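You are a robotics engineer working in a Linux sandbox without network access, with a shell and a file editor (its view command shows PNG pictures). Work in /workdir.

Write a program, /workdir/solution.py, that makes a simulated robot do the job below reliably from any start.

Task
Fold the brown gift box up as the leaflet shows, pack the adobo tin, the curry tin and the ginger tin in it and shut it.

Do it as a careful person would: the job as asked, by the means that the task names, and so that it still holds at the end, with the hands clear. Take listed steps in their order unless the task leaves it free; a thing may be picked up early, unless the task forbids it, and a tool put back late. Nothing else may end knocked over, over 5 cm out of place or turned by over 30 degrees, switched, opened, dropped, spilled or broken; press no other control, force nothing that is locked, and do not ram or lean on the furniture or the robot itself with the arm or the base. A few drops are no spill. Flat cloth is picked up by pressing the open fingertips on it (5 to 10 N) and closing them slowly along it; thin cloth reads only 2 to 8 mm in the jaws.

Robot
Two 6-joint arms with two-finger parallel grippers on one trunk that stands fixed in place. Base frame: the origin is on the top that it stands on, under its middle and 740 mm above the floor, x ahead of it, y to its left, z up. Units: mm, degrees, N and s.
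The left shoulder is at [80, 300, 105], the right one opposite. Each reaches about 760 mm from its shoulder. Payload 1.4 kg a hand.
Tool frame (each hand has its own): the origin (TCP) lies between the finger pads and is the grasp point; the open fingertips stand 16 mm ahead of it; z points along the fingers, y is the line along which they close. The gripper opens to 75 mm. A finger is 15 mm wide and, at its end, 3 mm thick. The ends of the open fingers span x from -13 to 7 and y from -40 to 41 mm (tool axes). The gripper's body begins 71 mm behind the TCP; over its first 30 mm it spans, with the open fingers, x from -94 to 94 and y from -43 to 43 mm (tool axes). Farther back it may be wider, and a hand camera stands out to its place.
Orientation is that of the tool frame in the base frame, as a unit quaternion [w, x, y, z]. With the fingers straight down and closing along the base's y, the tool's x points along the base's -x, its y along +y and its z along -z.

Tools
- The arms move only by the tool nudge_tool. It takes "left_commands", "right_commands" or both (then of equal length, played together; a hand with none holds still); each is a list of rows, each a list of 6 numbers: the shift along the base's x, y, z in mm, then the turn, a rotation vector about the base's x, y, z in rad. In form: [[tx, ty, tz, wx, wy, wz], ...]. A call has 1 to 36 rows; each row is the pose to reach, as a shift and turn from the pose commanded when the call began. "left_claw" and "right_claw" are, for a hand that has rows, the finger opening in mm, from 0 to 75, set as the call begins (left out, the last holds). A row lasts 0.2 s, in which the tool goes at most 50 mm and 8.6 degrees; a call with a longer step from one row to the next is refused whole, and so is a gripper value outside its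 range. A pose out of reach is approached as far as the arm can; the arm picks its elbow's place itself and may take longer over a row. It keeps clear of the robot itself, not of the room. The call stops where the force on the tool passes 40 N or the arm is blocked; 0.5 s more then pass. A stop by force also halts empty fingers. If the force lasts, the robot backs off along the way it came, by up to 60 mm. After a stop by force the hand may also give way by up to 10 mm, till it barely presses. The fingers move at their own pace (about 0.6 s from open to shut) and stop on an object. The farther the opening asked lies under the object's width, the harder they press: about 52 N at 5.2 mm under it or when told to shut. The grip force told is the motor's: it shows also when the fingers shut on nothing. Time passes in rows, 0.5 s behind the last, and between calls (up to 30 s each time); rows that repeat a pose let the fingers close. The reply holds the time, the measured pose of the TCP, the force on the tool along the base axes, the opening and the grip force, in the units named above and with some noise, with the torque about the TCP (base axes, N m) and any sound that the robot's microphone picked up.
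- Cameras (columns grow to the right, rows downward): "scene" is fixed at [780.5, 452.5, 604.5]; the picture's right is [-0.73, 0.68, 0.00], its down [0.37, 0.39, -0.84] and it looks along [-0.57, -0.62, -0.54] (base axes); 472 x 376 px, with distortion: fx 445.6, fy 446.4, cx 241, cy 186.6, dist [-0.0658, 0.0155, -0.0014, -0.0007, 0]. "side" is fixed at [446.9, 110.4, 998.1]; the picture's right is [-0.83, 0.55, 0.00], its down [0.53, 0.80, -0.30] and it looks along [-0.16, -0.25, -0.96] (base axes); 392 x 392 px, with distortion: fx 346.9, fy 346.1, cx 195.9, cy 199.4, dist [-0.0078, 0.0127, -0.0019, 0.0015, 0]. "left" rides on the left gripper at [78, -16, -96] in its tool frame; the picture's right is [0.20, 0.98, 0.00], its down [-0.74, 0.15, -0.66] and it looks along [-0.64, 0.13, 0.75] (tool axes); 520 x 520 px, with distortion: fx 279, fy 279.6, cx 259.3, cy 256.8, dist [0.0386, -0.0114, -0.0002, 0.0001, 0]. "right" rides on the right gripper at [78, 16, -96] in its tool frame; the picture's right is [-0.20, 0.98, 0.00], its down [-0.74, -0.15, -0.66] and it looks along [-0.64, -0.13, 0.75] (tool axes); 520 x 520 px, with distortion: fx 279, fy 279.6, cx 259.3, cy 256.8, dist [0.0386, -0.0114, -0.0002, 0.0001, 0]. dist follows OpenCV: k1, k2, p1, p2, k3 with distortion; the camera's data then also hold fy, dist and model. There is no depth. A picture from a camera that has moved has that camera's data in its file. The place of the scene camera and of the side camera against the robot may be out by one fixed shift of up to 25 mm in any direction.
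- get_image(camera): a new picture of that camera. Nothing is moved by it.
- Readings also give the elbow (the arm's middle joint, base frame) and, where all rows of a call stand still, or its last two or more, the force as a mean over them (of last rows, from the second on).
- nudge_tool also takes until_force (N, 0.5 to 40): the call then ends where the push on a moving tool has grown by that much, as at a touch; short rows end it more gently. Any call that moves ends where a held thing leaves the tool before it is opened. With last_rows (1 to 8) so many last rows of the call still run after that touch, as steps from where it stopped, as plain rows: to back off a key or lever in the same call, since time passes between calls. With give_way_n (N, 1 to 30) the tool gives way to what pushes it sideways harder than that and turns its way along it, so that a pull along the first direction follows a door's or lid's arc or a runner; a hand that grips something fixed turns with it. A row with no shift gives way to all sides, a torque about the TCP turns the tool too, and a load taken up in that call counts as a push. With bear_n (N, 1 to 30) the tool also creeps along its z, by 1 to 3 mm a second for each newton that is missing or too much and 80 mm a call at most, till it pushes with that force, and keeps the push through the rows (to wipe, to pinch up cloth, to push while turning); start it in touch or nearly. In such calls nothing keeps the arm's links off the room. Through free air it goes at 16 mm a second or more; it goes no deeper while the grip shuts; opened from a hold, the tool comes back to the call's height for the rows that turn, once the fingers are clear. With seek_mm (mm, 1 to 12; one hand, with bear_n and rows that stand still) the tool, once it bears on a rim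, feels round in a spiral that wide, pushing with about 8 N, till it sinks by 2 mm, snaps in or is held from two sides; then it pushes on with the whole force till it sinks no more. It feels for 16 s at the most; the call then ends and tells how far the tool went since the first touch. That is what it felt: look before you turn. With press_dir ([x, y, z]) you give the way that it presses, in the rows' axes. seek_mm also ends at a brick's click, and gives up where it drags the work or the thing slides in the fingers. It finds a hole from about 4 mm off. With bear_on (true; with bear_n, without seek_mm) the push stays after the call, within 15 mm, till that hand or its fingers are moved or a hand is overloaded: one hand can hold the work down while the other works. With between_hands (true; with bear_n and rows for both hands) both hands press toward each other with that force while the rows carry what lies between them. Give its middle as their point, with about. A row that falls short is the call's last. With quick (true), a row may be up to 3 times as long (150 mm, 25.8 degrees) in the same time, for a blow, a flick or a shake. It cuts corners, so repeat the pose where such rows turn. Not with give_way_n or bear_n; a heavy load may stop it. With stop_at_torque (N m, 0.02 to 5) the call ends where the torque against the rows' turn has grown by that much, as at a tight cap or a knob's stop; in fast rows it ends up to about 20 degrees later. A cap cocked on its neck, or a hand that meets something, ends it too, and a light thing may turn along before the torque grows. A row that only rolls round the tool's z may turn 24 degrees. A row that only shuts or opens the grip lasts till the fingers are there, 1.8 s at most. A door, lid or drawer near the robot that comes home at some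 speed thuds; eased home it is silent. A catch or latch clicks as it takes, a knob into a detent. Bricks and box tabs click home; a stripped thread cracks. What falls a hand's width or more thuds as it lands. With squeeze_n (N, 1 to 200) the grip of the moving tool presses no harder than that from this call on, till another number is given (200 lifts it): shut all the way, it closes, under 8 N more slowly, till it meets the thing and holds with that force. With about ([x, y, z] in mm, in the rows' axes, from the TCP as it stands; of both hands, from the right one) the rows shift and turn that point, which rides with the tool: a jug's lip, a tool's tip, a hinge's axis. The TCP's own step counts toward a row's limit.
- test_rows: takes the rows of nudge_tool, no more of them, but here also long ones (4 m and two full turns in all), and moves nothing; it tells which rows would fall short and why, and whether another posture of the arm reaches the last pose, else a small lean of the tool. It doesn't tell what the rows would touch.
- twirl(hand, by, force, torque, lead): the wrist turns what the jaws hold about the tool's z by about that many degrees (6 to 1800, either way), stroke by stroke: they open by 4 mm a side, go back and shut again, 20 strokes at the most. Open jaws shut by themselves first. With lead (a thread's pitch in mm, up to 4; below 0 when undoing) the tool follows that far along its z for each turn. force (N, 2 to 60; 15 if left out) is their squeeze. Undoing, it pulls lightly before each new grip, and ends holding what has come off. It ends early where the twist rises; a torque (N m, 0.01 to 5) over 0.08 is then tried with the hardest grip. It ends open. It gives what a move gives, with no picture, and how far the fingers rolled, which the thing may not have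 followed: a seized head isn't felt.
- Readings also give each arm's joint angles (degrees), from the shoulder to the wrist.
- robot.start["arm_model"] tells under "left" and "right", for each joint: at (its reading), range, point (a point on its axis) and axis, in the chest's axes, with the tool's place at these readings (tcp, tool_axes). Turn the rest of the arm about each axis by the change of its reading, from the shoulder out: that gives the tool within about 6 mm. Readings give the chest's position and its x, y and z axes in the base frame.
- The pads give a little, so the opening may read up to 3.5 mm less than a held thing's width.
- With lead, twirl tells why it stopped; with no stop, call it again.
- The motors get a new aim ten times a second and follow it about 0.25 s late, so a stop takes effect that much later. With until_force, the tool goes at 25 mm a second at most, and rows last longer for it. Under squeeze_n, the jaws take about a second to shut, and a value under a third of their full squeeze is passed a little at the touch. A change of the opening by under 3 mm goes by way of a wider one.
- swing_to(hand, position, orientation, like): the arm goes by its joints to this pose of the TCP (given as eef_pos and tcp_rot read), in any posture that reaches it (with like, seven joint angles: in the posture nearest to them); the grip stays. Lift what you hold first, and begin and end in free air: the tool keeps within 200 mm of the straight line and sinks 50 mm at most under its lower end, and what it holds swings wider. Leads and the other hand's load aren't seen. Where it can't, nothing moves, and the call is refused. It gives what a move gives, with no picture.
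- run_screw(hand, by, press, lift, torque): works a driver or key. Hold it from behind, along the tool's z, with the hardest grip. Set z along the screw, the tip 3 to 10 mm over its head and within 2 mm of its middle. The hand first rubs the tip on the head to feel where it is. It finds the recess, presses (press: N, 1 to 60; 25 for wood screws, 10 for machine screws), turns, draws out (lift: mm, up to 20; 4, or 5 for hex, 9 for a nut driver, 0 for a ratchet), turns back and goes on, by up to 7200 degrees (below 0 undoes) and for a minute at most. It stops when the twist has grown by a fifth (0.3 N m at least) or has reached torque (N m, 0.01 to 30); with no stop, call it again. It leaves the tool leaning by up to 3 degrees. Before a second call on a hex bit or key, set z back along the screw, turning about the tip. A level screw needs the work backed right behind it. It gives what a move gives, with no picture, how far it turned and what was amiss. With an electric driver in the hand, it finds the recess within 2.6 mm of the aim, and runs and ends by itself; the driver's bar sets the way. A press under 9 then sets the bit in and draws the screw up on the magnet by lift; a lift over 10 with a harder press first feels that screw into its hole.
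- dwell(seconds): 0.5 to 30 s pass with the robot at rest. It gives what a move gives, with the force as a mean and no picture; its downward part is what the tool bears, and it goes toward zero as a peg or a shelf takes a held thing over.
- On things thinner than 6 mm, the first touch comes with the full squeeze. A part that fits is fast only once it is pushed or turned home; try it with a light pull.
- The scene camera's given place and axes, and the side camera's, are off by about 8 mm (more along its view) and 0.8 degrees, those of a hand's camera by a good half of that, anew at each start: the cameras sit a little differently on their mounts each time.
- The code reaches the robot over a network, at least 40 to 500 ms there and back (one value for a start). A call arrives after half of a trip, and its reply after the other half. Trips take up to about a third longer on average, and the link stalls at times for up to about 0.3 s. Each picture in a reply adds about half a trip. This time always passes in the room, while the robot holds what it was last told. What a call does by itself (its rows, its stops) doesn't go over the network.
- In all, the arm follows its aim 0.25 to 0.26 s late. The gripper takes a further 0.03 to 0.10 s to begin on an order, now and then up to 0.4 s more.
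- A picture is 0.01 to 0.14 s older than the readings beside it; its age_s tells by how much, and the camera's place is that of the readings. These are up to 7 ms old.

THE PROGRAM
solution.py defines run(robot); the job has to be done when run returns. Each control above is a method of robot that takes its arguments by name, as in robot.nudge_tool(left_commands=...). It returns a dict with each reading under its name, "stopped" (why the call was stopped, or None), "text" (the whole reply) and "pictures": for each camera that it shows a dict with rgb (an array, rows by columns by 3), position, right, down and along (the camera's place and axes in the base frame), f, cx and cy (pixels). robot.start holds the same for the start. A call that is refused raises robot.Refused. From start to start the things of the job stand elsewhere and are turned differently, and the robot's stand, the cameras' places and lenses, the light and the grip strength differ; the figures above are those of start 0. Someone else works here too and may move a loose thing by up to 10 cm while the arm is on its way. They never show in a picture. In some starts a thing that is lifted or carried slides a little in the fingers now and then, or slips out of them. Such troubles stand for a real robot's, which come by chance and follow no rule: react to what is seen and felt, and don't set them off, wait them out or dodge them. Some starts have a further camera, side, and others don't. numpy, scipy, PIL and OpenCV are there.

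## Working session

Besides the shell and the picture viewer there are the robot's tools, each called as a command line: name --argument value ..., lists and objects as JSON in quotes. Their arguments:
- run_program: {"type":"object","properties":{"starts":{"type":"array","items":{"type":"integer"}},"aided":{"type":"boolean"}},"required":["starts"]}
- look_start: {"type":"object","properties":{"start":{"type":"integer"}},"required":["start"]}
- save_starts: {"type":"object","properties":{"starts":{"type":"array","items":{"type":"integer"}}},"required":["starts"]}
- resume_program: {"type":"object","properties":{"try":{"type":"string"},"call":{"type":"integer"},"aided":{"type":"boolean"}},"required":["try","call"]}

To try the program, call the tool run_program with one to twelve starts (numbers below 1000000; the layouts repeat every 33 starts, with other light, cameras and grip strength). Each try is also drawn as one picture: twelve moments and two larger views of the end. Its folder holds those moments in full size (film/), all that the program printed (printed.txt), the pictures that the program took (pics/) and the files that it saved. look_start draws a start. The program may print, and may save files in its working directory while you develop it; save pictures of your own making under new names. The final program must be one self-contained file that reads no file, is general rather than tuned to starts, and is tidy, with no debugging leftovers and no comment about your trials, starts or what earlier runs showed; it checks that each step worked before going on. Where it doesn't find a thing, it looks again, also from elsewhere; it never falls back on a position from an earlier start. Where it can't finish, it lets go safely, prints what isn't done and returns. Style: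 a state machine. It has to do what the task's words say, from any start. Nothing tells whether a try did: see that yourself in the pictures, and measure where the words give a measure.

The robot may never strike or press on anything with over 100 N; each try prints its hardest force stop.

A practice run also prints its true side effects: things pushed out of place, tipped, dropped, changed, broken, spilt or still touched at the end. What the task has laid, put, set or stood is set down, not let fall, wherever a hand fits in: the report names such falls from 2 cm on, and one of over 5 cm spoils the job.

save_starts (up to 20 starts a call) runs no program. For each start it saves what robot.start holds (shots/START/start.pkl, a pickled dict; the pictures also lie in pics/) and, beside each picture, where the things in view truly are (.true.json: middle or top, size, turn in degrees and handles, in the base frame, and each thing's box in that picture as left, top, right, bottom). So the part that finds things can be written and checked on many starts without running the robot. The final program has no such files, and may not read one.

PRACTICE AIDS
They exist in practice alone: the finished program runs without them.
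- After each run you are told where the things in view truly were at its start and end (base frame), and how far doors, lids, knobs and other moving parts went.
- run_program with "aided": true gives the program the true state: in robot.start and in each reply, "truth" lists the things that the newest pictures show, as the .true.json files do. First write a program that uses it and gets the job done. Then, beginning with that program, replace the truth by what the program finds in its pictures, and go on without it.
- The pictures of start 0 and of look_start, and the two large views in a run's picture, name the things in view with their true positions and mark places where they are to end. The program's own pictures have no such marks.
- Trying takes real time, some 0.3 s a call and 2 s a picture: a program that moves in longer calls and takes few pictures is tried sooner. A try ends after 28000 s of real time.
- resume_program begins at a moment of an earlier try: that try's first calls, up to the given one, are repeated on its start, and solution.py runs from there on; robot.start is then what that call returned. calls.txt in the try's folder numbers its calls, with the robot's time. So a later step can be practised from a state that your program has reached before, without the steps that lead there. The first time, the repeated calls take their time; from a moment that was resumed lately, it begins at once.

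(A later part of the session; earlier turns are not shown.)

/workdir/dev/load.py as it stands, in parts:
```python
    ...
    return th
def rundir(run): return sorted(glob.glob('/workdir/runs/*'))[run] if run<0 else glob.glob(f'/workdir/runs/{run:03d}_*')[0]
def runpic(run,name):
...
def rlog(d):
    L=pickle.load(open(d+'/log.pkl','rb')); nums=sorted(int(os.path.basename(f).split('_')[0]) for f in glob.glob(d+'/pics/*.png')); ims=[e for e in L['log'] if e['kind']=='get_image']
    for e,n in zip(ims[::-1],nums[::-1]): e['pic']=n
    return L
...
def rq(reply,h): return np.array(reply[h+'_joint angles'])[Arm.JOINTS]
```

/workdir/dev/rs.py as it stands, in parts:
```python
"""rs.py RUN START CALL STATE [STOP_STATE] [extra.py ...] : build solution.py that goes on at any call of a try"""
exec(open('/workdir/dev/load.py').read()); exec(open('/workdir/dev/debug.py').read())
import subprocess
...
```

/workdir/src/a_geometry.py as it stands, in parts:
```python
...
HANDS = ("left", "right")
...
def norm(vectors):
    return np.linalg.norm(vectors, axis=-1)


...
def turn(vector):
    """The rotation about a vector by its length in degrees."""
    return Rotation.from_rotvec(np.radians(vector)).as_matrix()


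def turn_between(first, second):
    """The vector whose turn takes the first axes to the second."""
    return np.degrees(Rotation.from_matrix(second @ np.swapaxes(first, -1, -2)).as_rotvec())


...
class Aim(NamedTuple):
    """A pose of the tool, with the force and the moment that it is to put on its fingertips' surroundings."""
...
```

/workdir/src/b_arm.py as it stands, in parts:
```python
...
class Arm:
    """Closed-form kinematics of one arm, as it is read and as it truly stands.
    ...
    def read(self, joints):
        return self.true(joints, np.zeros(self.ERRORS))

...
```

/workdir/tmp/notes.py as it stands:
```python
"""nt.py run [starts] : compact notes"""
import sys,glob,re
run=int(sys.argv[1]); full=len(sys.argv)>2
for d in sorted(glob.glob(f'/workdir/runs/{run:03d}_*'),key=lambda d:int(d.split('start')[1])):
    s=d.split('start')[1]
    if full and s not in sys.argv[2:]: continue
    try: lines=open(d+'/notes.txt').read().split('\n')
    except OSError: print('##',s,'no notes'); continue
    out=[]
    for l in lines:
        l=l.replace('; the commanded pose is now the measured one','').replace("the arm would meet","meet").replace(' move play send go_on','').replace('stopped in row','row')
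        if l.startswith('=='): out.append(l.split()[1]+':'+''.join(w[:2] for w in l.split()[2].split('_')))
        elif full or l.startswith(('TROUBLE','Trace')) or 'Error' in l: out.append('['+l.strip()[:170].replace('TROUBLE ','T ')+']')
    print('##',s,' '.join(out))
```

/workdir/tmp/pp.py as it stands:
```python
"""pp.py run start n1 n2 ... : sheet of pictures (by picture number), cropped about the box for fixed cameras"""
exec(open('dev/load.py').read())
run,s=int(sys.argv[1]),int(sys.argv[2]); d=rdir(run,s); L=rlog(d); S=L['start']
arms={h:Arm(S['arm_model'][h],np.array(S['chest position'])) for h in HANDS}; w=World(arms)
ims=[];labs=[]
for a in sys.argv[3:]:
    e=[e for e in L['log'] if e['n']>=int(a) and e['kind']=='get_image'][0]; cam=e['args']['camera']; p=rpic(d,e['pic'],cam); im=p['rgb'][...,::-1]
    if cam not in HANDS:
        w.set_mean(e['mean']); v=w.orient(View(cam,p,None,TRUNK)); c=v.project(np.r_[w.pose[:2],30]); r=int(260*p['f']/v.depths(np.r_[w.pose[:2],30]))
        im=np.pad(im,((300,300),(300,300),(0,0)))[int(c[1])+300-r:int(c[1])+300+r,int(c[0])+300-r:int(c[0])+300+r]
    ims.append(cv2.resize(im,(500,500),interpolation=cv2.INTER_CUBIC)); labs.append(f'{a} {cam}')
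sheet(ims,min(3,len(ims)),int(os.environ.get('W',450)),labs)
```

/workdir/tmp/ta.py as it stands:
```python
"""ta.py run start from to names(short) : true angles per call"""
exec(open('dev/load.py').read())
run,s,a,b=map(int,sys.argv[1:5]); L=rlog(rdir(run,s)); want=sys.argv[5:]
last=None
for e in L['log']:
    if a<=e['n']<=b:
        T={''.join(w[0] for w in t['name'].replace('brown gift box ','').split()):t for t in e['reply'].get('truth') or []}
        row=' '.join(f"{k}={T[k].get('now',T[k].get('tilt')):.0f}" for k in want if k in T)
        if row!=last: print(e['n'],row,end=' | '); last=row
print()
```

```bash
cd /workdir; tail -c +20001 src/h_job.py
```

```text
] = place

    def fetch_tin(self):
        """Picks up the next tin that isn't in the box."""
        hand, name = self.packer, next(name for name in TINS if name not in self.packed)
        if not self.packed:
            self.shift_box(self.packing_station()[0])
        self.park(OTHER[hand])
        axes = self.frame(hand).place(put_tin(*self.free_spot())[-1]).axes
        place = self.tins.pop(name, None)
        for _ in range(4):
            if place is None:
                place = self.seek_tin(name, self.body.pose(hand).tip * [1, 1, 0])
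            if self.is_inside(place):
                self.note_tin(name, place)
                return self.next_step()
            self.travel(hand, self.tin_grip(place, axes).shifted(70 * UP), 75)
            expected, place = place, self.spot_tin([self.body.picture(hand)], name, place, 150)
            if place is not None and norm(place - expected) < 12:
                break
        else:
            raise Trouble(f"the {name} does not stay in its place")
        grip = self.tin_grip(place, axes)
        self.travel(hand, grip.shifted(40 * UP), margin=10)
        self.body.move(hand, grip, mm=12)
        self.body.grip(hand, 0, squeeze_n=30, hold=4)
        self.check_grip(hand, "the " + name, *TIN_GAPS)
        self.load = name
        self.body.move(hand, grip.shifted(45 * UP), mm=15)
        return "stow_tin"

    def stow_tin(self):
        """Sets the held tin down in the box, and looks whether it stands there."""
        hand, name, way = self.packer, self.load, put_tin(*self.free_spot())
        self.approach(hand, [Stroke(way)], load=28)
        self.check_grip(hand, "the " + name, *TIN_GAPS)
        self.perform(hand, [Stroke(way[1:], mm=12)])
        self.body.relax(hand)
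        self.body.grip(hand, 59, squeeze_n=200)
        self.load = None
        self.perform(hand, [Stroke([way[-1].shifted(22 * UP), *way[2:0:-1]])])
        views = [self.body.picture(hand)]
        self.perform(hand, [Stroke(way[:1])])
        self.locate(spread=3)
        place = self.spot_tin(views, name, self.frame(hand).place(way[-1]).tip, 60)
        self.note_tin(name, self.seek_tin(name, self.world.box().centre) if place is None else place)
        return self.next_step()

    def both(self, aims, poses, claw=None):
        """Takes each hand through its aims, in step, while the box goes through these poses."""
        paths = {hand: self.body.line(hand, [Frame(pose, SIDE[hand]).place(aim) for aim, pose in zip(aims[hand], poses)], 40, 8)
                 for hand in HANDS}
        self.body.play(paths, dict.fromkeys(HANDS, claw))

    def leave_wing(self, hand):
        self.release(hand, 16, 35, self.frame(hand).axes @ (0, 45, 10))

    def take_wings(self):
        """Both hands take a wing each; gives the wings' angles as they are held."""
        wings = {hand: max(0, self.world.angle(hand + " wing")) for hand in HANDS}
        takes = {hand: take_wing(self.lid_lean(), self.slant(hand), wings[hand]) for hand in HANDS}
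        for hand in HANDS:
            self.approach(hand, takes[hand])
        for hand in HANDS:
            self.perform(hand, takes[hand][1:2])
        self.both({hand: takes[hand][2].aims * 4 for hand in HANDS}, [self.world.pose] * 4, 0)
        for hand in HANDS:
            self.check_grip(hand, "a wing")
        self.holders.update(HANDS)
        return {hand: max(22, wing) for hand, wing in wings.items()}

    def fold_wings(self):
        """Folds both wings at once, and lowers the lid by them until the side walls keep them in."""
        if self.lid_lean() < 12:
            self.shift_box(self.wing_station()[0])
        self.locate(*HANDS, spread=2, creases=self.present("lid", "left wing", "right wing"))
        wings, lean = self.take_wings(), self.lid_lean()
        start, end, upright = self.world.pose, self.tuck_station()[0], min(lean, 0)
        steps = np.linspace(0, 1, 16)[1:]
        self.both({hand: [wing_aim(wings[hand] + (98 - wings[hand]) * share, lean + (upright - lean) * min(1, 3 * share), self.slant(hand))
                          for share in steps] for hand in HANDS}, [start] * len(steps))
        lids = upright + (45 - upright) * steps
        self.both({hand: [wing_aim(98, lid, self.slant(hand), push=1.5) for lid in lids] for hand in HANDS},
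                  start + np.outer(ramp(lids, 10, 45), end - start))
        self.body.move(self.far, self.body.aim(self.far).pushing(-5 * UP))
        self.world.expect_angles({"left wing": 93, "right wing": 93, "lid": 45}, 5)
        self.world.expect_angles({"back": 88}, 2)
        self.world.expect_pose(end, 8)
        self.leave_wing(self.near)
        self.locate(spread=8)
        self.perform(self.near, CATCH_LID)
        self.leave_wing(self.far)
        self.holders.add(self.near)
        self.locate(spread=4)
        self.perform(self.near, LOWER_LID)
        return self.press_lid()

    def press_lid(self):
        """Presses the lid home, and looks where it comes to rest."""
        if self.near not in self.holders:
            self.do(self.near, REACH_LID)
        self.perform(self.near, PRESS_LID)
        self.holders.discard(self.near)
        tucked = self.world.angle("flap") > 78
        self.world.expect_angles({"back": 90, "left wing": 89, "right wing": 89}, 1.5)
        self.locate(self.near, self.far, spread=12, creases={"lid": 91 if tucked else 66, "flap": 87 if tucked else self.world.angle("flap")})
        self.confirm("lid", 84 if tucked else 55)
        self.shut = tucked and self.world.angle("flap") > 78
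        return "finish" if self.shut else "tuck"

    def tuck(self):
        """One hand steadies the box while the other bends the flap and lowers it in behind the front wall."""
        flap = max(0, self.world.angle("flap"))
        self.do(self.near, STEADY)
        self.holders.add(self.near)
        self.take(self.far, take_flap(self.lid_lean(), flap), "the flap")
        self.perform(self.far, tuck_flap(flap))
        self.holders.clear()
        self.body.relax(self.near)
        self.body.move(self.near, self.body.aim(self.near).shifted(self.frame(self.near).axes @ (0, 15, 70)))
        self.locate(self.far, spread=5, creases={"lid": 70, "flap": 95})
        self.confirm("flap", 78)
        return "press_lid"

    def finish(self):
        for hand in HANDS:
            self.park(hand)
        return None

    def next_step(self):
        """The state that follows from what is done and from how the box stands."""
        angle = self.world.angle
        if len(self.calibrated) < 2 or not self.edge:
            return "survey"
        if not self.creased and angle("front") < 18:
            return "bend_front" if max(angle("left front ear"), angle("right front ear")) > 25 else "drag_to_edge"
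        if not self.creased:
            return "turn_round"
        if len(self.built) < 2:
            ears = min(angle(f"{self.side_hand()} {end} ear") for end in ("front", "back"))
            return "roll_side" if ears > 82 or self.is_rolled(self.side_hand()) else "fold_ears"
        if len(self.packed) < len(TINS):
            return "stow_tin" if self.load else "fetch_tin"
        if self.lid_lean() < 50:
            return "fold_wings"
        return "finish" if self.shut else "press_lid" if angle("flap") > 78 else "tuck"

    def recover(self):
        """After a setback: lets go of the box, looks at all its loose creases and goes on from what they show."""
        if not TIN_GAPS[0] < self.body.gap(self.packer) < TIN_GAPS[1]:
            self.load = None
        free = [hand for hand in (self.near, self.far) if not (self.load and hand == self.packer)]
        for hand in free:
            self.let_go(hand)
        if self.calibrated:
            fast = tuple(f"{hand} {panel}" for hand in self.built for panel in ("front ear", "back ear", "outer", "inner"))
            self.locate(*free, spread=15, creases=self.present(*(name for name in NAMES[1:] if not name.endswith(("top", *fast)))))
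        return self.next_step()

    def give_up(self):
        """Sets down what is held, takes the hands clear and says what isn't done."""
        undone = {"folding the box up": len(self.built) < 2, **{"packing the " + name: name not in self.packed for name in TINS},
                  "shutting the box": not self.shut}
        print("Not done:", ", ".join(step for step, left in undone.items() if left) or "taking the hands clear")
        for hand in HANDS:
            with contextlib.suppress(Trouble):
                if self.load and hand == self.packer:
                    aim = self.body.aim(hand)
                    self.body.move(hand, aim.shifted((12 - aim.tip[2]) * UP), mm=8)
            with contextlib.suppress(Trouble):
                self.let_go(hand)
                self.park(hand)
        return None

    def step(self):
        try:
            self.state = getattr(self, self.state)()
        except Trouble as trouble:
            print(f"{self.state}: {trouble}")
            self.setbacks += 1
            self.state = "recover" if self.setbacks < self.PATIENCE else "give_up"


def run(robot):
    job = Job(robot)
    while job.state:
        job.step()
```

```bash
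cd /workdir; sed -i 's/norm(r\[i,:3\]-r\[i-1,:3\])/norm(r[i,:3]-r[i-1 if len(r)>1 else i,:3])/' tmp/blk.py; OMP_NUM_THREADS=1 python3 tmp/blk.py 90 91 93
```

```text
BLK 090_start9 112 r row22/22 dq[ 30.  81. -55.  10.  41. -54.] mm396 deg89 step0 F[ 1. -0.  2.]
BLK 091_start1 122 l row21/21 dq[ 2.  8.  5. 23. -1.  2.] mm173 deg35 step0 F[ 2. -2.  4.]
BLK 091_start1 158 l row27/27 dq[ 3. 11.  5. 24. -6. -4.] mm203 deg42 step0 F[2. 1. 8.]
BLK 091_start12 115 l row6/8 dq[ 0.  4.  5. -2.  4. -1.] mm51 deg7 step12 F[-0.  2.  8.]
BLK 091_start22 113 l row22/22 dq[-0. 10.  4. 21. -3.  4.] mm187 deg34 step0 F[-0. -1.  4.]
BLK 091_start31 146 r row27/27 dq[-1.  2.  9. 22. -2.  8.] mm179 deg35 step0 F[ 1. -2.  5.]
BLK 091_start4 112 l row21/21 dq[ 1.  6.  4. 21. -0.  6.] mm149 deg29 step0 F[ 2. -1.  2.]
BLK 093_start1 120 l row14/14 dq[ 0.  6.  4. 19. -3.  6.] mm147 deg28 step0 F[ 1. -0.  2.]
BLK 093_start1 154 l row7/7 dq[ 1.  3.  3. 16.  1.  1.] mm109 deg22 step0 F[0. 0. 3.]
BLK 093_start2 111 l row16/16 dq[ 2.  3.  3. 14. -2.  2.] mm108 deg22 step0 F[ 1.  1. -1.]
BLK 093_start29 113 r row16/16 dq[ 2.  3.  3. 14. -2.  2.] mm110 deg22 step0 F[ 2. -1. -0.]
BLK 093_start29 151 r row13/13 dq[ 1.  3.  4. 15. -1.  1.] mm112 deg22 step0 F[ 0. -0.  0.]
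BLK 093_start7 99 l row17/17 dq[ 2.  3.  3. 14. -1.  1.] mm110 deg21 step0 F[1. 1. 0.]
BLK 093_start7 137 l row13/13 dq[ 1.  2.  4. 15. -2.  1.] mm117 deg22 step0 F[ 1.  0. -0.]
ok  090_start24 127 l row0/24 dq[ 29.  88. -64.  12.  41. -65.] mm438 deg98 step0 F[-5. 11. 31.]
ok  090_start24 45 l row0/14 dq[-50.  10.  -8. -52.  15. -35.] mm415 deg56 step0 F[3. 0. 1.]
ok  090_start3 147 l row0/22 dq[ 38.  79. -51.  37.  48. -28.] mm406 deg93 step0 F[-3.  9. 31.]
ok  090_start3 31 l row0/14 dq[-43.  47. -51.  -2.  24. -23.] mm371 deg32 step0 F[ 3. -0.  1.]
ok  090_start24 330 l row0/20 dq[-57.  74. -84.  47.  33.  26.] mm362 deg85 step0 F[4. 1. 3.]
ok  090_start0 3 r row0/27 dq[  63.   43.  -32.  -62.   52. -178.] mm347 deg127 step0 F[ 3. -0.  2.]
ok  090_start3 221 l row0/19 dq[ 14.  67. -78. -33.  -7. -42.] mm333 deg60 step0 F[-2.  5. -2.]
ok  090_start3 1 r row0/27 dq[ 30.  40. -41.   7.  -3. 220.] mm298 deg170 step0 F[2. 2. 2.]
ok  090_start24 97 r row0/32 dq[  54.  -25.   12.   11.    3. -136.] mm139 deg169 step0 F[ 4. -0.  1.]
ok  090_start3 21 l row0/33 dq[  30.  -11.   18.  -35.   -2. -159.] mm134 deg168 step0 F[ 2. -3.  1.]
ok  090_start24 343 l row0/27 dq[  15.   73. -106.   80.   16.  191.] mm181 deg168 step0 F[ 4. -3.  1.]
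ok  090_start9 9 l row0/30 dq[  66.  -20.   -0.  -50.   42. -101.] mm150 deg167 step0 F[-1.  0.  2.]
ok  090_start0 46 r row0/27 dq[-34.  28. -58.  11.   6. 131.] mm322 deg166 step0 F[-0.  1. -3.]
ok  090_start0 27 l row0/26 dq[  32.   18.  -41.    2.   21. -159.] mm185 deg165 step0 F[-2.  5. -0.]
```

```bash
cd /workdir; cat > tmp/blk2.py <<'E'
exec(open('dev/load.py').read())
import re
ok=[]
for d in sorted(sum((glob.glob(f'runs/{int(r):03d}_*') for r in sys.argv[1:]),[])):
    L=rlog(d); S=L['start']; zero={h:Arm(S['arm_model'][h],np.array(S['chest position'])) for h in HANDS}
    for e,nx in zip(L['log'],L['log'][1:]):
        if e['kind']!='nudge_tool' or e['reply']['stopped'] or 'short' in e['reply']['text']: continue
        for h in HANDS:
            if h+'_commands' not in e['args']: continue
            q=nx['sent'][0][h]; a=rq(e['reply'],h); A,B=zero[h].read(q),zero[h].read(a); mm,deg=norm(A.place-B.place),norm(turn_between(A.axes,B.axes))
            r=np.array(e['args'][h+'_commands']); still=int((norm(r-r[-1])<1e-6).sum())
            ok.append((mm,deg,f"{d[5:]} {e['n']} {h[0]} rows{len(r)} still{still} dq{(q-a).round()} mm{mm:.0f} deg{deg:.0f} F{np.round(e['reply'][h+'_wrist_force'])} T{np.round(e['reply'][h+'_wrist_torque'],1)}"))
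for o in sorted(ok,key=lambda o:-o[0])[:25]: print('ok ',o[2])
E
OMP_NUM_THREADS=1 python3 tmp/blk2.py 90 91 93; python3 - <<'E'
exec(open('/workdir/dev/load.py').read().replace("runs/","/workdir/runs/")) if 0 else None
E
OMP_NUM_THREADS=1 python3 - <<'E'
exec(open('dev/load.py').read())
L=rlog('runs/093_start2')
for e in L['log']:
    if e['n']==111: print(e['reply']['text'][:1500]); print(np.round(e['args']['left_commands'],2))
E
```

```text
ok  090_start0 38 r rows7 still3 dq[ 12.  27. -31. -11.  -4.  11.] mm202 deg15 F[-1.  0. 16.] T[-0.4 -0.3 -0. ]
ok  090_start0 54 l rows13 still3 dq[24. -4.  8. 24. 26. 66.] mm202 deg44 F[ 5. -6.  1.] T[-0.1  0.1  0. ]
ok  090_start24 65 r rows13 still3 dq[-16. -27.  36.  -7.   3.   3.] mm186 deg20 F[-5. -4. -1.] T[ 0.2 -0.1 -0. ]
ok  090_start24 127 l rows24 still3 dq[-0.  9.  3. 27. -2.  5.] mm182 deg37 F[-5. 11. 31.] T[ 0.8  1.  -0.1]
ok  090_start3 38 r rows7 still3 dq[-11.  23. -25. -11.   1. -13.] mm174 deg13 F[-2. -0. 17.] T[-0.  -0.5  0. ]
ok  090_start3 147 l rows22 still3 dq[ 0.  8.  3. 26. -2.  5.] mm168 deg36 F[-3.  9. 31.] T[ 0.8  1.  -0.5]
ok  090_start24 110 l rows9 still5 dq[ 23. -44.  41.   3.  42. -55.] mm166 deg65 F[-9.  2.  1.] T[-0.2  0.1  0.4]
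ok  090_start9 53 r rows13 still3 dq[ 12. -27.  44.  -1.  18.  39.] mm166 deg30 F[-6. -5. -0.] T[ 0.2 -0.  -0. ]
ok  090_start9 99 r rows9 still5 dq[ 26. -43.  35.   6.  44. -53.] mm165 deg64 F[-7. -4.  0.] T[ 0.1  0.1 -0.3]
ok  091_start7 110 l rows23 still3 dq[ 2.  8.  3. 23. -2.  6.] mm165 deg33 F[ 7.  6. 31.] T[ 1.3  0.8 -1.2]
ok  090_start3 134 l rows9 still5 dq[ 23. -47.  42.  -1.  42. -51.] mm164 deg65 F[-7.  2.  1.] T[-0.2  0.1  0.4]
ok  091_start2 115 l rows22 still3 dq[ 2.  8.  4. 23. -2.  5.] mm158 deg32 F[ 4.  9. 28.] T[ 0.5  1.1 -1.1]
ok  090_start9 37 l rows7 still3 dq[  0.  18. -19. -14.  -2.  -1.] mm152 deg16 F[ 0. -1. 16.] T[ 0.3 -0.6 -0.1]
ok  090_start24 272 l rows23 still13 dq[ 15. -17. -17.  54.  -5. -97.] mm144 deg105 F[0. 6. 4.] T[ 0.2  0.1 -0.1]
ok  090_start3 183 l rows23 still13 dq[ 14. -17. -15.  56.  -4. -99.] mm144 deg104 F[0. 0. 3.] T[ 0.1  0.  -0.1]
ok  090_start3 227 l rows23 still13 dq[  13.  -18.  -14.   57.   -3. -100.] mm143 deg104 F[ 2. -2. -0.] T[ 0.  0. -0.]
ok  090_start24 182 l rows12 still3 dq[  2. -35.  36.   3.  20. -14.] mm142 deg23 F[ 5. -3. -2.] T[ 0.  -0.1  0.1]
ok  090_start24 163 l rows23 still13 dq[ 14. -17. -16.  57.  -4. -98.] mm141 deg104 F[-0.  2.  2.] T[ 0.1  0.1 -0.1]
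ok  090_start3 244 l rows12 still3 dq[ -0. -36.  40.  -3.  19. -14.] mm138 deg23 F[ 6. -3. -1.] T[ 0.  -0.1  0.1]
ok  093_start16 120 r rows16 still3 dq[ 0.  5.  4. 18. -3.  7.] mm135 deg25 F[-2. -3. 17.] T[-0.2 -0.8 -0.3]
ok  090_start3 50 r rows7 still3 dq[ 12.  -5.  14.  -0. -12.  13.] mm130 deg14 F[-1.  2. 19.] T[-0.1 -0.6  0.1]
ok  090_start24 96 r rows7 still3 dq[-11. -33.  34.  -2.   2. 157.] mm127 deg167 F[5. 2. 0.] T[-0.1  0.2 -0.1]
ok  090_start24 187 l rows8 still5 dq[ 17.  10. -36.  28.  24.   8.] mm127 deg14 F[-0.  2. -4.] T[-0.1 -0.1 -0. ]
ok  090_start3 120 r rows10 still3 dq[-23. -28.  24.   4.   2. 132.] mm126 deg156 F[2. 2. 0.] T[ 0.   0.2 -0.2]
ok  090_start3 119 r rows12 still5 dq[-17. -17.  20.  -4.   2. -17.] mm124 deg2 F[5. 2. 2.] T[0.  0.1 0. ]
clock: 223.4
left_eef_pos: [377.7, -86.8, 128.6]
left_tcp_rot: [0.429, 0.489, 0.683, -0.331]
left_wrist_force: [0.6, 1.0, -0.8]
left_mean force: [4.92, 3.21, 8.76]
left_wrist_torque: [-0.4, -0.07, -0.03]
left_finger_gap: 2.2
left_grasp_force: 55.8
left_joint angles: [42.7, 13.2, 0.0, 111.5, -7.0, 62.4, -11.6]
left_elbow: [118.5, 246.1, 363.6]
right_eef_pos: [284.5, -231.3, 40.7]
right_tcp_rot: [-0.009, 0.648, 0.762, -0.006]
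right_wrist_force: [-0.6, -1.6, 2.8]
right_mean force: [1.45, -1.66, 7.65]
right_wrist_torque: [0.19, -0.09, 0.01]
right_finger_gap: 1.9
right_grasp_force: 55.4
right_joint angles: [6.0, -4.0, 0.0, 128.1, 57.1, 89.7, 86.8]
right_elbow: [59.6, -299.1, 369.7]
left joints allow a turn about the tool's z of: [100.0, -130.0]
chest position: [0.0, -0.0, 105.0]
chest axes: [[1.0, 0.0, 0.0], [0.0, 1.0, 0.0], [0.0, 0.0, 1.0]]
stops so far: 1
stopped in row 16 (left hand): the arm was blocked; the commanded pose is now the measured one
[[ -16.3   -5.5   15.9    0.    -0.1   -0. ]
 [ -26.4   -7.6   22.5    0.1   -0.1   -0. ]
 [ -36.5   -9.7   29.1    0.1   -0.2   -0. ]
 [ -46.8  -11.7   35.6    0.1   -0.2   -0. ]
 [ -60.   -13.8   38.4    0.1   -0.3   -0. ]
 [ -73.3  -15.6   40.9    0.1   -0.3   -0.1]
 [ -86.7  -17.2   43.2    0.2   -0.4   -0.1]
 [-100.1  -18.7   45.3    0.2   -0.5   -0.1]
 [-113.5  -20.    47.     0.2   -0.6   -0.1]
 [-129.   -17.7   34.7    0.3   -0.6   -0.1]
 [-145.2  -14.3   22.1    0.3   -0.6   -0.1]
 [-161.9   -9.9    9.2    0.4   -0.7   -0.2]
 [-179.2   -4.3   -3.8    0.5   -0.7   -0.2]
 [-196.6    2.4  -16.8    0.5   -0.7   -0.2]
 [-196.6    2.4  -16.8    0.5   -0.7   -0.2]
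 [-196.6    2.4  -16.8    0.5   -0.7   -0.2]]
```

```bash
cd /workdir; cat > tmp/blk3.py <<'E'
exec(open('dev/load.py').read())
import re
out=[]
for d in sorted(sum((glob.glob(f'runs/{int(r):03d}_*') for r in sys.argv[1:]),[])):
    try: L=rlog(d)
    except Exception: continue
    S=L['start']; zero={h:Arm(S['arm_model'][h],np.array(S['chest position'])) for h in HANDS}
    prev=None
    for e in L['log']:
        if e['kind']=='nudge_tool' and prev is not None and 'short' not in e['reply']['text']:
          st=e['reply']['stopped'] or ''
          for h in HANDS:
            if h+'_commands' not in e['args'] or (st and not f'({h} hand): the arm was blocked' in st): continue
            r=np.array(e['args'][h+'_commands']); s=zero[h].read(e['sent'][0][h]); B=zero[h].read(rq(e['reply'],h)); P=zero[h].read(rq(prev['reply'],h))
            A=Aim(s.place+r[-1,:3],turn(np.degrees(r[-1,3:]))@s.axes)
            mm,deg=norm(A.place-B.place),norm(turn_between(A.axes,B.axes))
            mf=e['reply'].get(h+'_mean force'); still=int((norm(r-r[-1])<1e-6).sum())
            if mm>85: out.append((mm,f"{'BLK' if st else 'ok '} {d[5:]} {e['n']} {h[0]} rows{len(r)}/{still} mm{mm:.0f} deg{deg:.0f} before{norm(s.place-P.place):.0f} cmd{norm(r[-1,:3]):.0f} moved{norm(B.place-P.place):.0f} meanF{np.round(mf) if mf is not None else None} F{norm(np.array(e['reply'][h+'_wrist_force'],float)):.0f} t{e['reply']['clock']-prev['reply']['clock']:.1f}"))
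        if e['kind']!='get_image' or 'left_joint angles' in e['reply']: prev=e
for o in sorted(out,key=lambda o:-o[0])[:60]: print(o[1])
E
OMP_NUM_THREADS=1 python3 tmp/blk3.py 91 93
```

```text
BLK 091_start1 158 l rows27/3 mm203 deg42 before16 cmd321 moved142 meanF[ 6. 10. 37.] F8 t6.1
BLK 091_start22 113 l rows22/3 mm187 deg34 before16 cmd252 moved142 meanF[-3.  9. 26.] F4 t5.5
BLK 091_start31 146 r rows27/3 mm179 deg35 before65 cmd311 moved128 meanF[ -7. -15.  34.] F6 t6.8
BLK 091_start1 122 l rows21/3 mm173 deg35 before11 cmd257 moved127 meanF[ 8. -0. 22.] F5 t5.3
ok  091_start7 110 l rows23/3 mm165 deg33 before9 cmd264 moved138 meanF[ 8.  4. 30.] F32 t5.3
ok  091_start2 115 l rows22/3 mm158 deg32 before12 cmd239 moved124 meanF[ 5.  9. 28.] F30 t5.0
BLK 091_start4 112 l rows21/3 mm149 deg29 before13 cmd249 moved148 meanF[ 5. -2. 17.] F3 t5.3
BLK 093_start1 120 l rows14/3 mm147 deg28 before97 cmd130 moved116 meanF[-1.  4. 17.] F3 t4.7
ok  093_start16 120 r rows16/3 mm135 deg25 before106 cmd128 moved131 meanF[-3. -4. 18.] F17 t5.5
ok  093_start16 250 r rows13/4 mm121 deg20 before10 cmd152 moved26 meanF[-2. -0. 18.] F18 t3.6
BLK 093_start7 137 l rows13/3 mm117 deg22 before10 cmd176 moved120 meanF[ 5. -0.  9.] F1 t3.9
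ok  093_start31 107 r rows17/3 mm113 deg23 before103 cmd110 moved112 meanF[ 4. -3. 14.] F14 t5.7
BLK 093_start29 151 r rows13/3 mm112 deg22 before9 cmd178 moved125 meanF[ 5.  3. 10.] F0 t3.8
ok  091_start31 148 r rows6/3 mm111 deg21 before4 cmd116 moved9 meanF[-5. -8. 15.] F18 t2.2
BLK 093_start7 99 l rows17/3 mm110 deg21 before2 cmd191 moved158 meanF[4. 2. 9.] F1 t4.6
BLK 093_start29 113 r rows16/3 mm110 deg22 before4 cmd190 moved156 meanF[ 5. -2. 10.] F2 t4.4
BLK 093_start1 154 l rows7/3 mm109 deg22 before15 cmd149 moved60 meanF[ 3. -1. 10.] F3 t2.5
BLK 093_start2 111 l rows16/3 mm108 deg22 before2 cmd197 moved151 meanF[5. 3. 9.] F1 t4.3
ok  093_start16 112 r rows16/3 mm107 deg21 before2 cmd188 moved162 meanF[ 5. -3.  9.] F11 t4.1
ok  093_start31 99 r rows16/3 mm104 deg20 before3 cmd187 moved163 meanF[ 5. -2.  9.] F10 t4.2
ok  093_start1 112 l rows16/3 mm100 deg19 before3 cmd190 moved153 meanF[5. 4. 9.] F10 t3.7
ok  091_start22 115 l rows5/3 mm95 deg16 before3 cmd96 moved4 meanF[-2.  5. 15.] F16 t1.7
ok  091_start1 124 l rows5/3 mm94 deg19 before2 cmd97 moved6 meanF[ 2.  3. 16.] F17 t1.6
ok  091_start1 160 l rows5/3 mm92 deg19 before1 cmd96 moved7 meanF[ 1.  1. 13.] F14 t1.5
ok  091_start4 114 l rows5/3 mm86 deg17 before3 cmd90 moved7 meanF[-0. -3. 12.] F12 t1.6
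```

```bash
cd /workdir; export OMP_NUM_THREADS=1; cat tmp/tr.py | head -30; python3 tmp/notes.py 93 31 2 | tail -60; python3 tmp/tr.py 93 31 99 116
```

```text
"""tr.py run start from to [names] : per call, actual tip vs aim in the box frame"""
exec(open('dev/load.py').read())
run,s,a,b=map(int,sys.argv[1:5]); d=rdir(run,s); L=rlog(d); S=L['start'] if 'arm_model' in L['start'] else shot(s%33)
arms={h:Arm(S['arm_model'][h],np.array(S['chest position'])) for h in HANDS}; w=World(arms)
for e in L['log']:
    if not a<=e['n']<=b: continue
    w.set_mean(e['mean']); r=e['reply']
    if e['kind']=='get_image': print(e['n'],'pic',e['args']['camera']); continue
    t=f"{e['n']}"+(' dwell' if e['kind']=='dwell' else '')
    for h in HANDS:
        if h+'_commands' in e['args']:
            F=Frame(w.pose,SIDE[h]); p=F.local(arms[h].true(rq(r,h))); g=F.local(arms[h].true(e['sent'][1][h][:6]))
            t+=f" {h[0]} tip{p.tip.round().astype(int)} off{(p.tip-g.tip).round().astype(int)} rot{turn_between(g.axes,p.axes).round().astype(int)} gap{r[h+'_finger_gap']:.1f}"+(f"<{e['args'][h+'_claw']:.0f}" if h+'_claw' in e['args'] else '')
    if 'squeeze_n' in e['args']: t+=f" sq{e['args']['squeeze_n']}"
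    print(t,(r['stopped'] or '')[:60],'CLICK'*('click' in r['text']))
## 2 [push 11] 0:su 32:drtoed [station [ 321. -176.  121.] room 25] [44 L 340,-165,125 e12,-2,-0] [station [ 316. -157.  125.] room 25] [56 L 311,-152,126 e12,-2,-0] [station [ 314. -152.  126.] room 25] 56:liea [station [ 317. -147.   71.] room 25] [72 L 326,-135,74 e13,-2,-1 lfe=48/49] 72:befr [station [ 336. -229.   99.] room 25] [88 L 322,-220,99 e12,-2,-0 fr=30/31] 88:turo [station [ 351. -212.  -74.] room 25] [104 L 352,-213,286 e13,-2,-0 fr=89/90] 104:raba [STOP 111 row 16 (left hand): the arm was blocked] [T row 16 (left hand): the arm was blocked @ raise_back perform] 111:re [unseen f b l f lfe lbe lw rfe rbe rw] [unseen f b l f lfe lbe lw rfe rbe rw] [unseen f b l f lfe lbe lw rfe rbe rw] [124 L 353,-219,287 e73,42,-24 fr=89/53 ba=-0/43] 124:turo [!! 136  meet the robot's body; short by 7.0 mm and 2.0 degrees)] [station [ 353. -206.  -74.] room 25] [STOP 139 row 6 (right hand): the force on the tool passed its limit at 45 N (the readings are from after the stop); the commande] [T row 6 (right hand): the force on the tool passed its limit at 45 N (the readings are from after the stop); the commanded pose is now the me @ turn_round seat] []
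## 31 [push 11] 0:su 32:drtoed [station [349. 236.  78.] room 25] [44 L 354,234,79 e7,-2,-1] [station [352. 234.  79.] room 25] 44:liea [station [310. 191. 108.] room 25] [60 L 320,181,105 e6,-2,-1 rfe=49/49] 60:befr [station [291. 134. 117.] room 21] [76 L 277,105,117 e5,-0,-1 fr=31/31] 76:turo [station [343. 199. 253.] room 25] [92 L 334,202,252 e6,-2,-1 fr=90/92] 92:raba [106 L 335,206,254 e7,-2,-1 fr=50/54 ba=92/94 li=7/-2] 106:crba [119 L 394,207,225 e7,-3,-0 ba=81/80 li=-4/-3 rbe=-25/-25 ro=-0/22 rw=1/-26] 119:foea [T the place [405. 332. 103.] is out of reach @ fold_ears present_side hold_front take do approach travel reach] 120:re [unseen ro ri] [128 L 393,208,224 e6,-2,-1 lbe=-5 ro=21/22 rw=-26/-26] 128:foea [T the place [404. 333. 103.] is out of reach @ fold_ears present_side hold_front take do approach travel reach] []
99 r tip[-54  89 132] off[  5   9 -13] rot[ 3 -2  0] gap2.1  
100 l tip[62  0 10] off[0 0 0] rot[0 0 0] gap2.0  
101 l tip[63  0 10] off[1 0 0] rot[0 0 0] gap60.0<60 sq200  
102 l tip[59  1 96] off[0 0 1] rot[0 0 0] gap60.0  
103 pic side
104 pic scene
105 l tip[ 85  -9 126] off[ 1 -1 -1] rot[0 0 0] gap75.1<75  
106 pic left
107 r tip[33 98 75] off[-16   4  10] rot[-4 -2 -5] gap2.1  
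108 dwell  
109 dwell  
110 r tip[-63  93 135] off[-9 -1  3] rot[ 0  2 -1] gap1.9  
111 r tip[-64  93 136] off[-1  0  1] rot[0 0 0] gap1.9  
112 r tip[-64  93 136] off[-1 -1  1] rot[0 0 0] gap59.6<60 sq200  
113 r tip[-57 185 173] off[ 2 -1  0] rot[0 0 0] gap59.6  
114 pic side
115 pic scene
116 l tip[ 65 -64 140] off[0 1 1] rot[0 0 0] gap74.8<75  
```

```bash
cd /workdir; cat src/a_geometry.py src/b_arm.py | head -c 16000
```

```text
"""Folds the gift box, packs the three tins in it and shuts it.

The program is a state machine (Job).  It keeps one estimate (World) of the arms' true geometry, the cameras' places,
the box's pose and its crease angles, and corrects it with every picture.  Units are mm, degrees, N and N m.
"""
import contextlib
import copy
import math
import re
from typing import NamedTuple

import cv2
import numpy as np
from scipy.sparse.csgraph import dijkstra
from scipy.spatial.transform import Rotation

HANDS = ("left", "right")
SIDE = {"left": -1, "right": 1}
NAME_OF = {-1: "left", 1: "right"}
OTHER = {"left": "right", "right": "left"}
AHEAD, ALONG, UP = np.eye(3)
TIP = np.array([0.0, 0.0, 16.0])
TCP = np.zeros(3)


class Trouble(Exception):
    """A step did not turn out as it should."""


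class Stopped(Trouble):
    """The robot stopped a move, or could not finish it."""


# ---------------------------------------------------------------------------------------------------------- geometry

def sind(degrees):
    return np.sin(np.radians(degrees))


def cosd(degrees):
    return np.cos(np.radians(degrees))


def norm(vectors):
    return np.linalg.norm(vectors, axis=-1)


def unit(vectors):
    vectors = np.asarray(vectors, float)
    return vectors / np.maximum(norm(vectors), 1e-9)[..., None]


def wrapped(degrees):
    return (degrees + 180) % 360 - 180


def turn(vector):
    """The rotation about a vector by its length in degrees."""
    return Rotation.from_rotvec(np.radians(vector)).as_matrix()


def turn_between(first, second):
    """The vector whose turn takes the first axes to the second."""
    return np.degrees(Rotation.from_matrix(second @ np.swapaxes(first, -1, -2)).as_rotvec())


def turn_about(index, degrees):
    """Rotations about a coordinate axis, one for each angle."""
    out = np.zeros(np.shape(degrees) + (3, 3))
    a, b = (index + 1) % 3, (index + 2) % 3
    out[..., index, index] = 1
    out[..., a, a] = out[..., b, b] = cosd(degrees)
    out[..., b, a] = sind(degrees)
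    out[..., a, b] = -out[..., b, a]
    return out


def tool_axes(fingers, camera):
    """The tool's orientation with its fingers along one direction and its camera side toward another."""
    z = unit(fingers)
    x = unit(camera - z * np.dot(camera, z))
    return np.column_stack([x, np.cross(z, x), z])


class Aim(NamedTuple):
    """A pose of the tool, with the force and the moment that it is to put on its fingertips' surroundings."""
    place: np.ndarray
    axes: np.ndarray
    force: np.ndarray = np.zeros(3)
    moment: np.ndarray = np.zeros(3)

    @staticmethod
    def of(point, fingers, camera, force=(0, 0, 0), moment=(0, 0, 0), held=TIP):
        """The aim that brings the tool's point `held` to `point`, where the force acts."""
        axes, force = tool_axes(fingers, np.asarray(camera, float)), np.asarray(force, float)
        return Aim(point - axes @ held, axes, force, np.cross(axes @ (held - TIP), force) / 1000 + moment)

    @property
    def tip(self):
        return self.place + self.axes @ TIP

    def shifted(self, offset):
        return self._replace(place=self.place + offset)

    def backed(self, mm):
        return self.shifted(-self.axes[:, 2] * mm)

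    def pushing(self, force=(0, 0, 0), moment=(0, 0, 0)):
        return self._replace(force=np.asarray(force, float), moment=np.asarray(moment, float))

    def turned(self, rotation, pivot):
        return self._replace(place=pivot + rotation @ (self.place - pivot), axes=rotation @ self.axes)

    def toward(self, other, share):
        place, force, moment = (a + (b - a) * share for a, b in
                                ((self.place, other.place), (self.force, other.force), (self.moment, other.moment)))
        return Aim(place, turn(turn_between(self.axes, other.axes) * share) @ self.axes, force, moment)


class Frame:
    """Coordinates (f, u, z) on the box's base: f toward its front wall, u toward one of its sides, z up.

    A pose is (x, y, yaw); an array of poses gives as many frames.  The frame of side -1 is the mirror image of that of
    side +1, so one set of aims serves both hands.
    """

    def __init__(self, pose, side=1):
        self.pose = np.array(pose, float)
        self.side = side
        self.origin = self.pose * [1, 1, 0]
        self.axes = turn_about(2, self.pose[..., 2] - 90) * [1, side, 1]

    def point(self, local):
        return self.origin + self.axes @ np.asarray(local, float)

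    def points(self, local):
        return self.origin[..., None, :] + local @ np.swapaxes(self.axes, -1, -2)

    def inside(self, points):
        return (points - self.origin) @ self.axes

    def place(self, aim):
        return Aim(self.point(aim.place), self.axes @ aim.axes * [1, self.side, 1], self.axes @ aim.force,
                   self.side * self.axes @ aim.moment)

    def local(self, aim):
        return Aim(self.inside(aim.place), self.axes.T @ aim.axes * [1, self.side, 1])


# --------------------------------------------------------------------------------------------------------------- arms

class Arm:
    """Closed-form kinematics of one arm, as it is read and as it truly stands.

    The errors are: joint offsets (6), the foot's shift (3) and lean (2), the tool's shift (3), sag under gravity (4).
    """
    JOINTS = [0, 1, 3, 4, 5, 6]
    STRAIGHT = np.array([0, 0, 90, 0, 90, 0.0])
    TOOL = np.array([[0, 0, 1], [0, 1, 0], [-1, 0, 0.0]])
    ERRORS = 18
    LEANS = np.array([unit(np.subtract(way, 1)) * angle for angle in (2, 4, 7, 10, 14) for way in np.ndindex(3, 3, 3)])

    def __init__(self, model, chest):
        at = np.array(model["at"], float)[self.JOINTS]
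        self.limits = np.array(model["range"], float)[self.JOINTS]
        points = np.vstack([np.array(model["point"], float)[self.JOINTS], model["tcp"]]) + chest
        axes = unit(np.array(model["axis"], float)[self.JOINTS])
        for i in range(6):
            step = turn(axes[i] * (self.STRAIGHT[i] - at[i]))
            points[i:] = (points[i:] - points[i]) @ step.T + points[i]
            axes[i:] = axes[i:] @ step.T
        self.sign = np.sign(axes[range(6), [2, 1, 1, 1, 2, 0]])
        self.foot = points[0] * [1, 1, 0]
        flat = (points - self.foot) * [1, 0, 1]
        wrist = np.array([flat[4, 0], 0, flat[5, 2]])
        self.shoulder = flat[1]
        self.links = np.array([flat[2] - flat[1], flat[3] - flat[2], wrist - flat[3], flat[6] - wrist])
        self.planar = self.links[:3, 0] + 1j * self.links[:3, 2]
        self.error = np.zeros(self.ERRORS)

    def loads(self, joints):
        """The torque of gravity on each joint, as a share of a usual one."""
        angles = (joints - self.STRAIGHT) * self.sign
        pitch = np.cumsum(angles[..., 1:4], axis=-1)
        upper, fore, last = np.moveaxis((self.planar * np.exp(-1j * np.radians(pitch))).real, -1, 0)
        hand = 1.1 * last + 90 * cosd(pitch[..., 2]) * cosd(angles[..., 4])
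        sideways = -sind(pitch[..., 2]) * sind(angles[..., 4])
        none = np.zeros_like(hand)
        return np.stack([none, (2.6 * upper + 1.6 * fore + hand) / 900, (1.6 * fore + hand) / 500, hand / 150, sideways, none], -1) * self.sign

    def offsets(self, joints, error):
        return error[:6] + self.loads(joints) * np.r_[0, error[14:18], 0]

    def chain(self, joints, error=None):
        """The tool's place and axes, and the shoulder, elbow, forearm's end, wrist and wrist motor, at these readings."""
        error = self.error if error is None else error
        angles = (joints + self.offsets(joints, error) - self.STRAIGHT) * self.sign
        frame = turn_about(0, error[9]) @ turn_about(1, error[10]) @ turn_about(2, angles[..., 0])
        points = [self.foot + error[6:9] + frame @ self.shoulder]
        for i in range(3):
            frame = frame @ turn_about(1, angles[..., i + 1])
            points.append(points[-1] + frame @ self.links[i])
        points.append(points[3] + 55 * frame[..., 2])
        frame = frame @ turn_about(2, angles[..., 4]) @ turn_about(0, angles[..., 5])
        axes = frame @ self.TOOL
        return points[3] + frame @ self.links[3] + axes @ error[11:14], axes, np.stack(points, -2)

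    def true(self, joints, error=None):
        return Aim(*self.chain(joints, error)[:2])

    def read(self, joints):
        return self.true(joints, np.zeros(self.ERRORS))

    def solve(self, aim):
        """The joint readings that truly give this pose, and the room in degrees that they leave to the limits."""
        error = self.error
        lean = turn_about(0, error[9]) @ turn_about(1, error[10])
        wrist = (aim.place - aim.axes @ (error[11:14] + self.TOOL.T @ self.links[3]) - self.foot - error[6:9]) @ lean
        yaw = np.degrees(np.arctan2(wrist[..., 1], wrist[..., 0]))
        frame = turn_about(2, -yaw) @ lean.T @ aim.axes @ self.TOOL.T
        side = np.arcsin(np.clip(frame[..., 1, 0], -1, 1))
        pitch = np.arctan2(-frame[..., 2, 0], frame[..., 0, 0])
        pitch = np.where(pitch < -2, pitch + 2 * np.pi, pitch)
        roll = np.arctan2(-frame[..., 1, 2], frame[..., 1, 1])
        upper, fore, last = self.planar
        span = (np.hypot(wrist[..., 0], wrist[..., 1]) - self.shoulder[0] + 1j * (wrist[..., 2] - self.shoulder[2])
                - last * np.exp(-1j * pitch))
        cosine = (abs(span) ** 2 - abs(upper) ** 2 - abs(fore) ** 2) / (2 * abs(upper) * abs(fore))
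        elbow = np.arccos(np.clip(cosine, -1, 1)) + np.angle(fore / upper)
        lift = -np.angle(span / (upper + fore * np.exp(-1j * elbow)))
        angles = np.degrees(np.stack([np.radians(yaw), lift, elbow, pitch - lift - elbow, side, roll], -1))
        joints = angles * self.sign + self.STRAIGHT
        joints = joints - self.offsets(joints - error[:6], error)
        room = np.minimum(joints - self.limits[:, 0], self.limits[:, 1] - joints).min(-1)
        return joints, np.minimum(room, 200 * (0.97 - cosine))

    def reach(self, aim):
        """The joint readings for an aim; the tool leans about its fingertips by as little as the joints' limits need."""
        joints, room = self.solve(aim)
        if room > 2.5:
            return joints
        axes = turn(self.LEANS) @ aim.axes
        joints, room = self.solve(Aim(aim.tip - axes @ TIP, axes))
        best = (10 * np.minimum(room, 2.5) - norm(self.LEANS)).argmax()
        if room[best] < 1.5:
            raise Trouble(f"the place {aim.place.round()} is out of reach")
        return joints[best]


class Balls(NamedTuple):
    """A shape made of spheres."""
    centres: np.ndarray
    radii: np.ndarray

    def part(self, which):
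        return Balls(self.centres[..., which, :], self.radii[which])

    def joined(self, *others):
        return Balls(*(np.concatenate(parts) for parts in zip(self, *others)))

    def gap_to(self, other):
        """The least distance between the surfaces of two shapes."""
        between = norm(self.centres[..., :, None, :] - other.centres[..., None, :, :])
        return (between - self.radii[:, None] - other.radii).min((-1, -2))


# Spheres as (x, y, z, radius) in the tool's frame; a finger's y counts from its pad.
FINGER = np.array([(-1, 1, 11, 6), (-6, 2, 0, 11), (-3, 4, -17, 11), (-21, 4, -19, 11), (-4, 9, -37, 15), (-35, 9, -38, 15),
                   (-5, 13, -55, 17), (-38, 13, -55, 17), (-72, 13, -56, 17)], float)
PALM = np.array([(x, y, -76, 21) for x in (-79, -44, -8) for y in (-26, 26)] + [(-44, y, -70, 15) for y in (-52, 52)]
                + [(-44, 0, z, 32) for z in (-110, -145, -180)], float)
STALK = np.array([(0, 0, -116, 12), (25, 5, -112, 10), (50, 10, -106, 10), (81, 16, -101, 19)], float)
FINGERS = slice(0, 2 * len(FINGER))
GRIPPER = slice(0, FINGERS.stop + len(PALM))
HAND = slice(0, GRIPPER.stop + len(STALK))
MOVING = slice(0, HAND.stop + 8)
FOREARM = slice(HAND.stop + 2, MOVING.stop)
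STAND = slice(MOVING.stop, None)
# The trunk's pole and foot, and the plates under the arms.
FIXED = np.array([*((0, 0, z, 22) for z in range(100, 700, 32)), (0, 0, 10, 52), (0, 0, 50, 52),
                  *((68, side * y, 40, 34) for side in (-1, 1) for y in range(220, 381, 40))], float)
TRUNK = Balls(FIXED[:, :3], FIXED[:, 3])


def trunk_clearance(whole):
    """The room between an arm and the space that the robot keeps free round its trunk and its own foot."""
    return np.min([whole.part(MOVING).gap_to(TRUNK) - 12, whole.part(FOREARM).gap_to(TRUNK) - 22,
                   whole.part(HAND).gap_to(whole.part(STAND)) - 5], axis=0)


def arm_balls(arm, hand, joints, gap):
    """The arm at these joint readings as spheres, from the fingers to the foot."""
    place, axes, points = arm.chain(joints)
    finger = FINGER + [0, gap / 2, 0, 0]
    tool = np.vstack([finger, finger * [1, -1, 1, 1], PALM, STALK * [1, SIDE[hand], 1, 1]])
    shoulder, elbow, forearm, wrist, motor = np.moveaxis(points, -2, 0)
    quarters = (0.25, 0.5, 0.75)
    links = [(wrist, 40), (motor, 38), (forearm, 42), *((forearm + (elbow - forearm) * t, 38) for t in quarters), (elbow, 52),
             *((elbow + (shoulder - elbow) * t, 40) for t in quarters), (shoulder, 48),
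             (np.broadcast_to(arm.foot + 25 * UP, shoulder.shape), 48)]
    centres = place[..., None, :] + tool[:, :3] @ np.swapaxes(axes, -1, -2)
    return Balls(np.concatenate([centres, np.stack([p for p, _ in links], -2)], -2), np.r_[tool[:, 3], [r for _, r in links]])
```

```bash
cd /workdir; export OMP_NUM_THREADS=1; python3 tmp/pp.py 93 31 103 104 106 114 115 116; ls runs/093_start31/film | head -20; python3 tmp/ta.py 93 31 100 120 bgb bw l row rlw rbe
```

```text
00_0s.png
01_33s.png
02_60s.png
03_80s.png
04_97s.png
05_123s.png
06_155s.png
07_179s.png
08_216s.png
09_245s.png
10_318s.png
11_361s.png
100 bgb=0 bw=94 l=-2 row=0 rlw=3 rbe=1 | 101 bgb=0 bw=94 l=-2 row=0 rlw=2 rbe=1 | 107 bgb=42 bw=139 l=-11 row=42 rlw=-49 rbe=-45 | 108 bgb=43 bw=140 l=-11 row=44 rlw=-51 rbe=-46 | 109 bgb=44 bw=140 l=-11 row=44 rlw=-51 rbe=-47 | 110 bgb=0 bw=95 l=-5 row=22 rlw=-26 rbe=-25 | 111 bgb=0 bw=94 l=-3 row=22 rlw=-26 rbe=-25 | 112 bgb=0 bw=83 l=-3 row=22 rlw=-26 rbe=-25 | 113 bgb=0 bw=80 l=-3 row=22 rlw=-26 rbe=-25 | 
```

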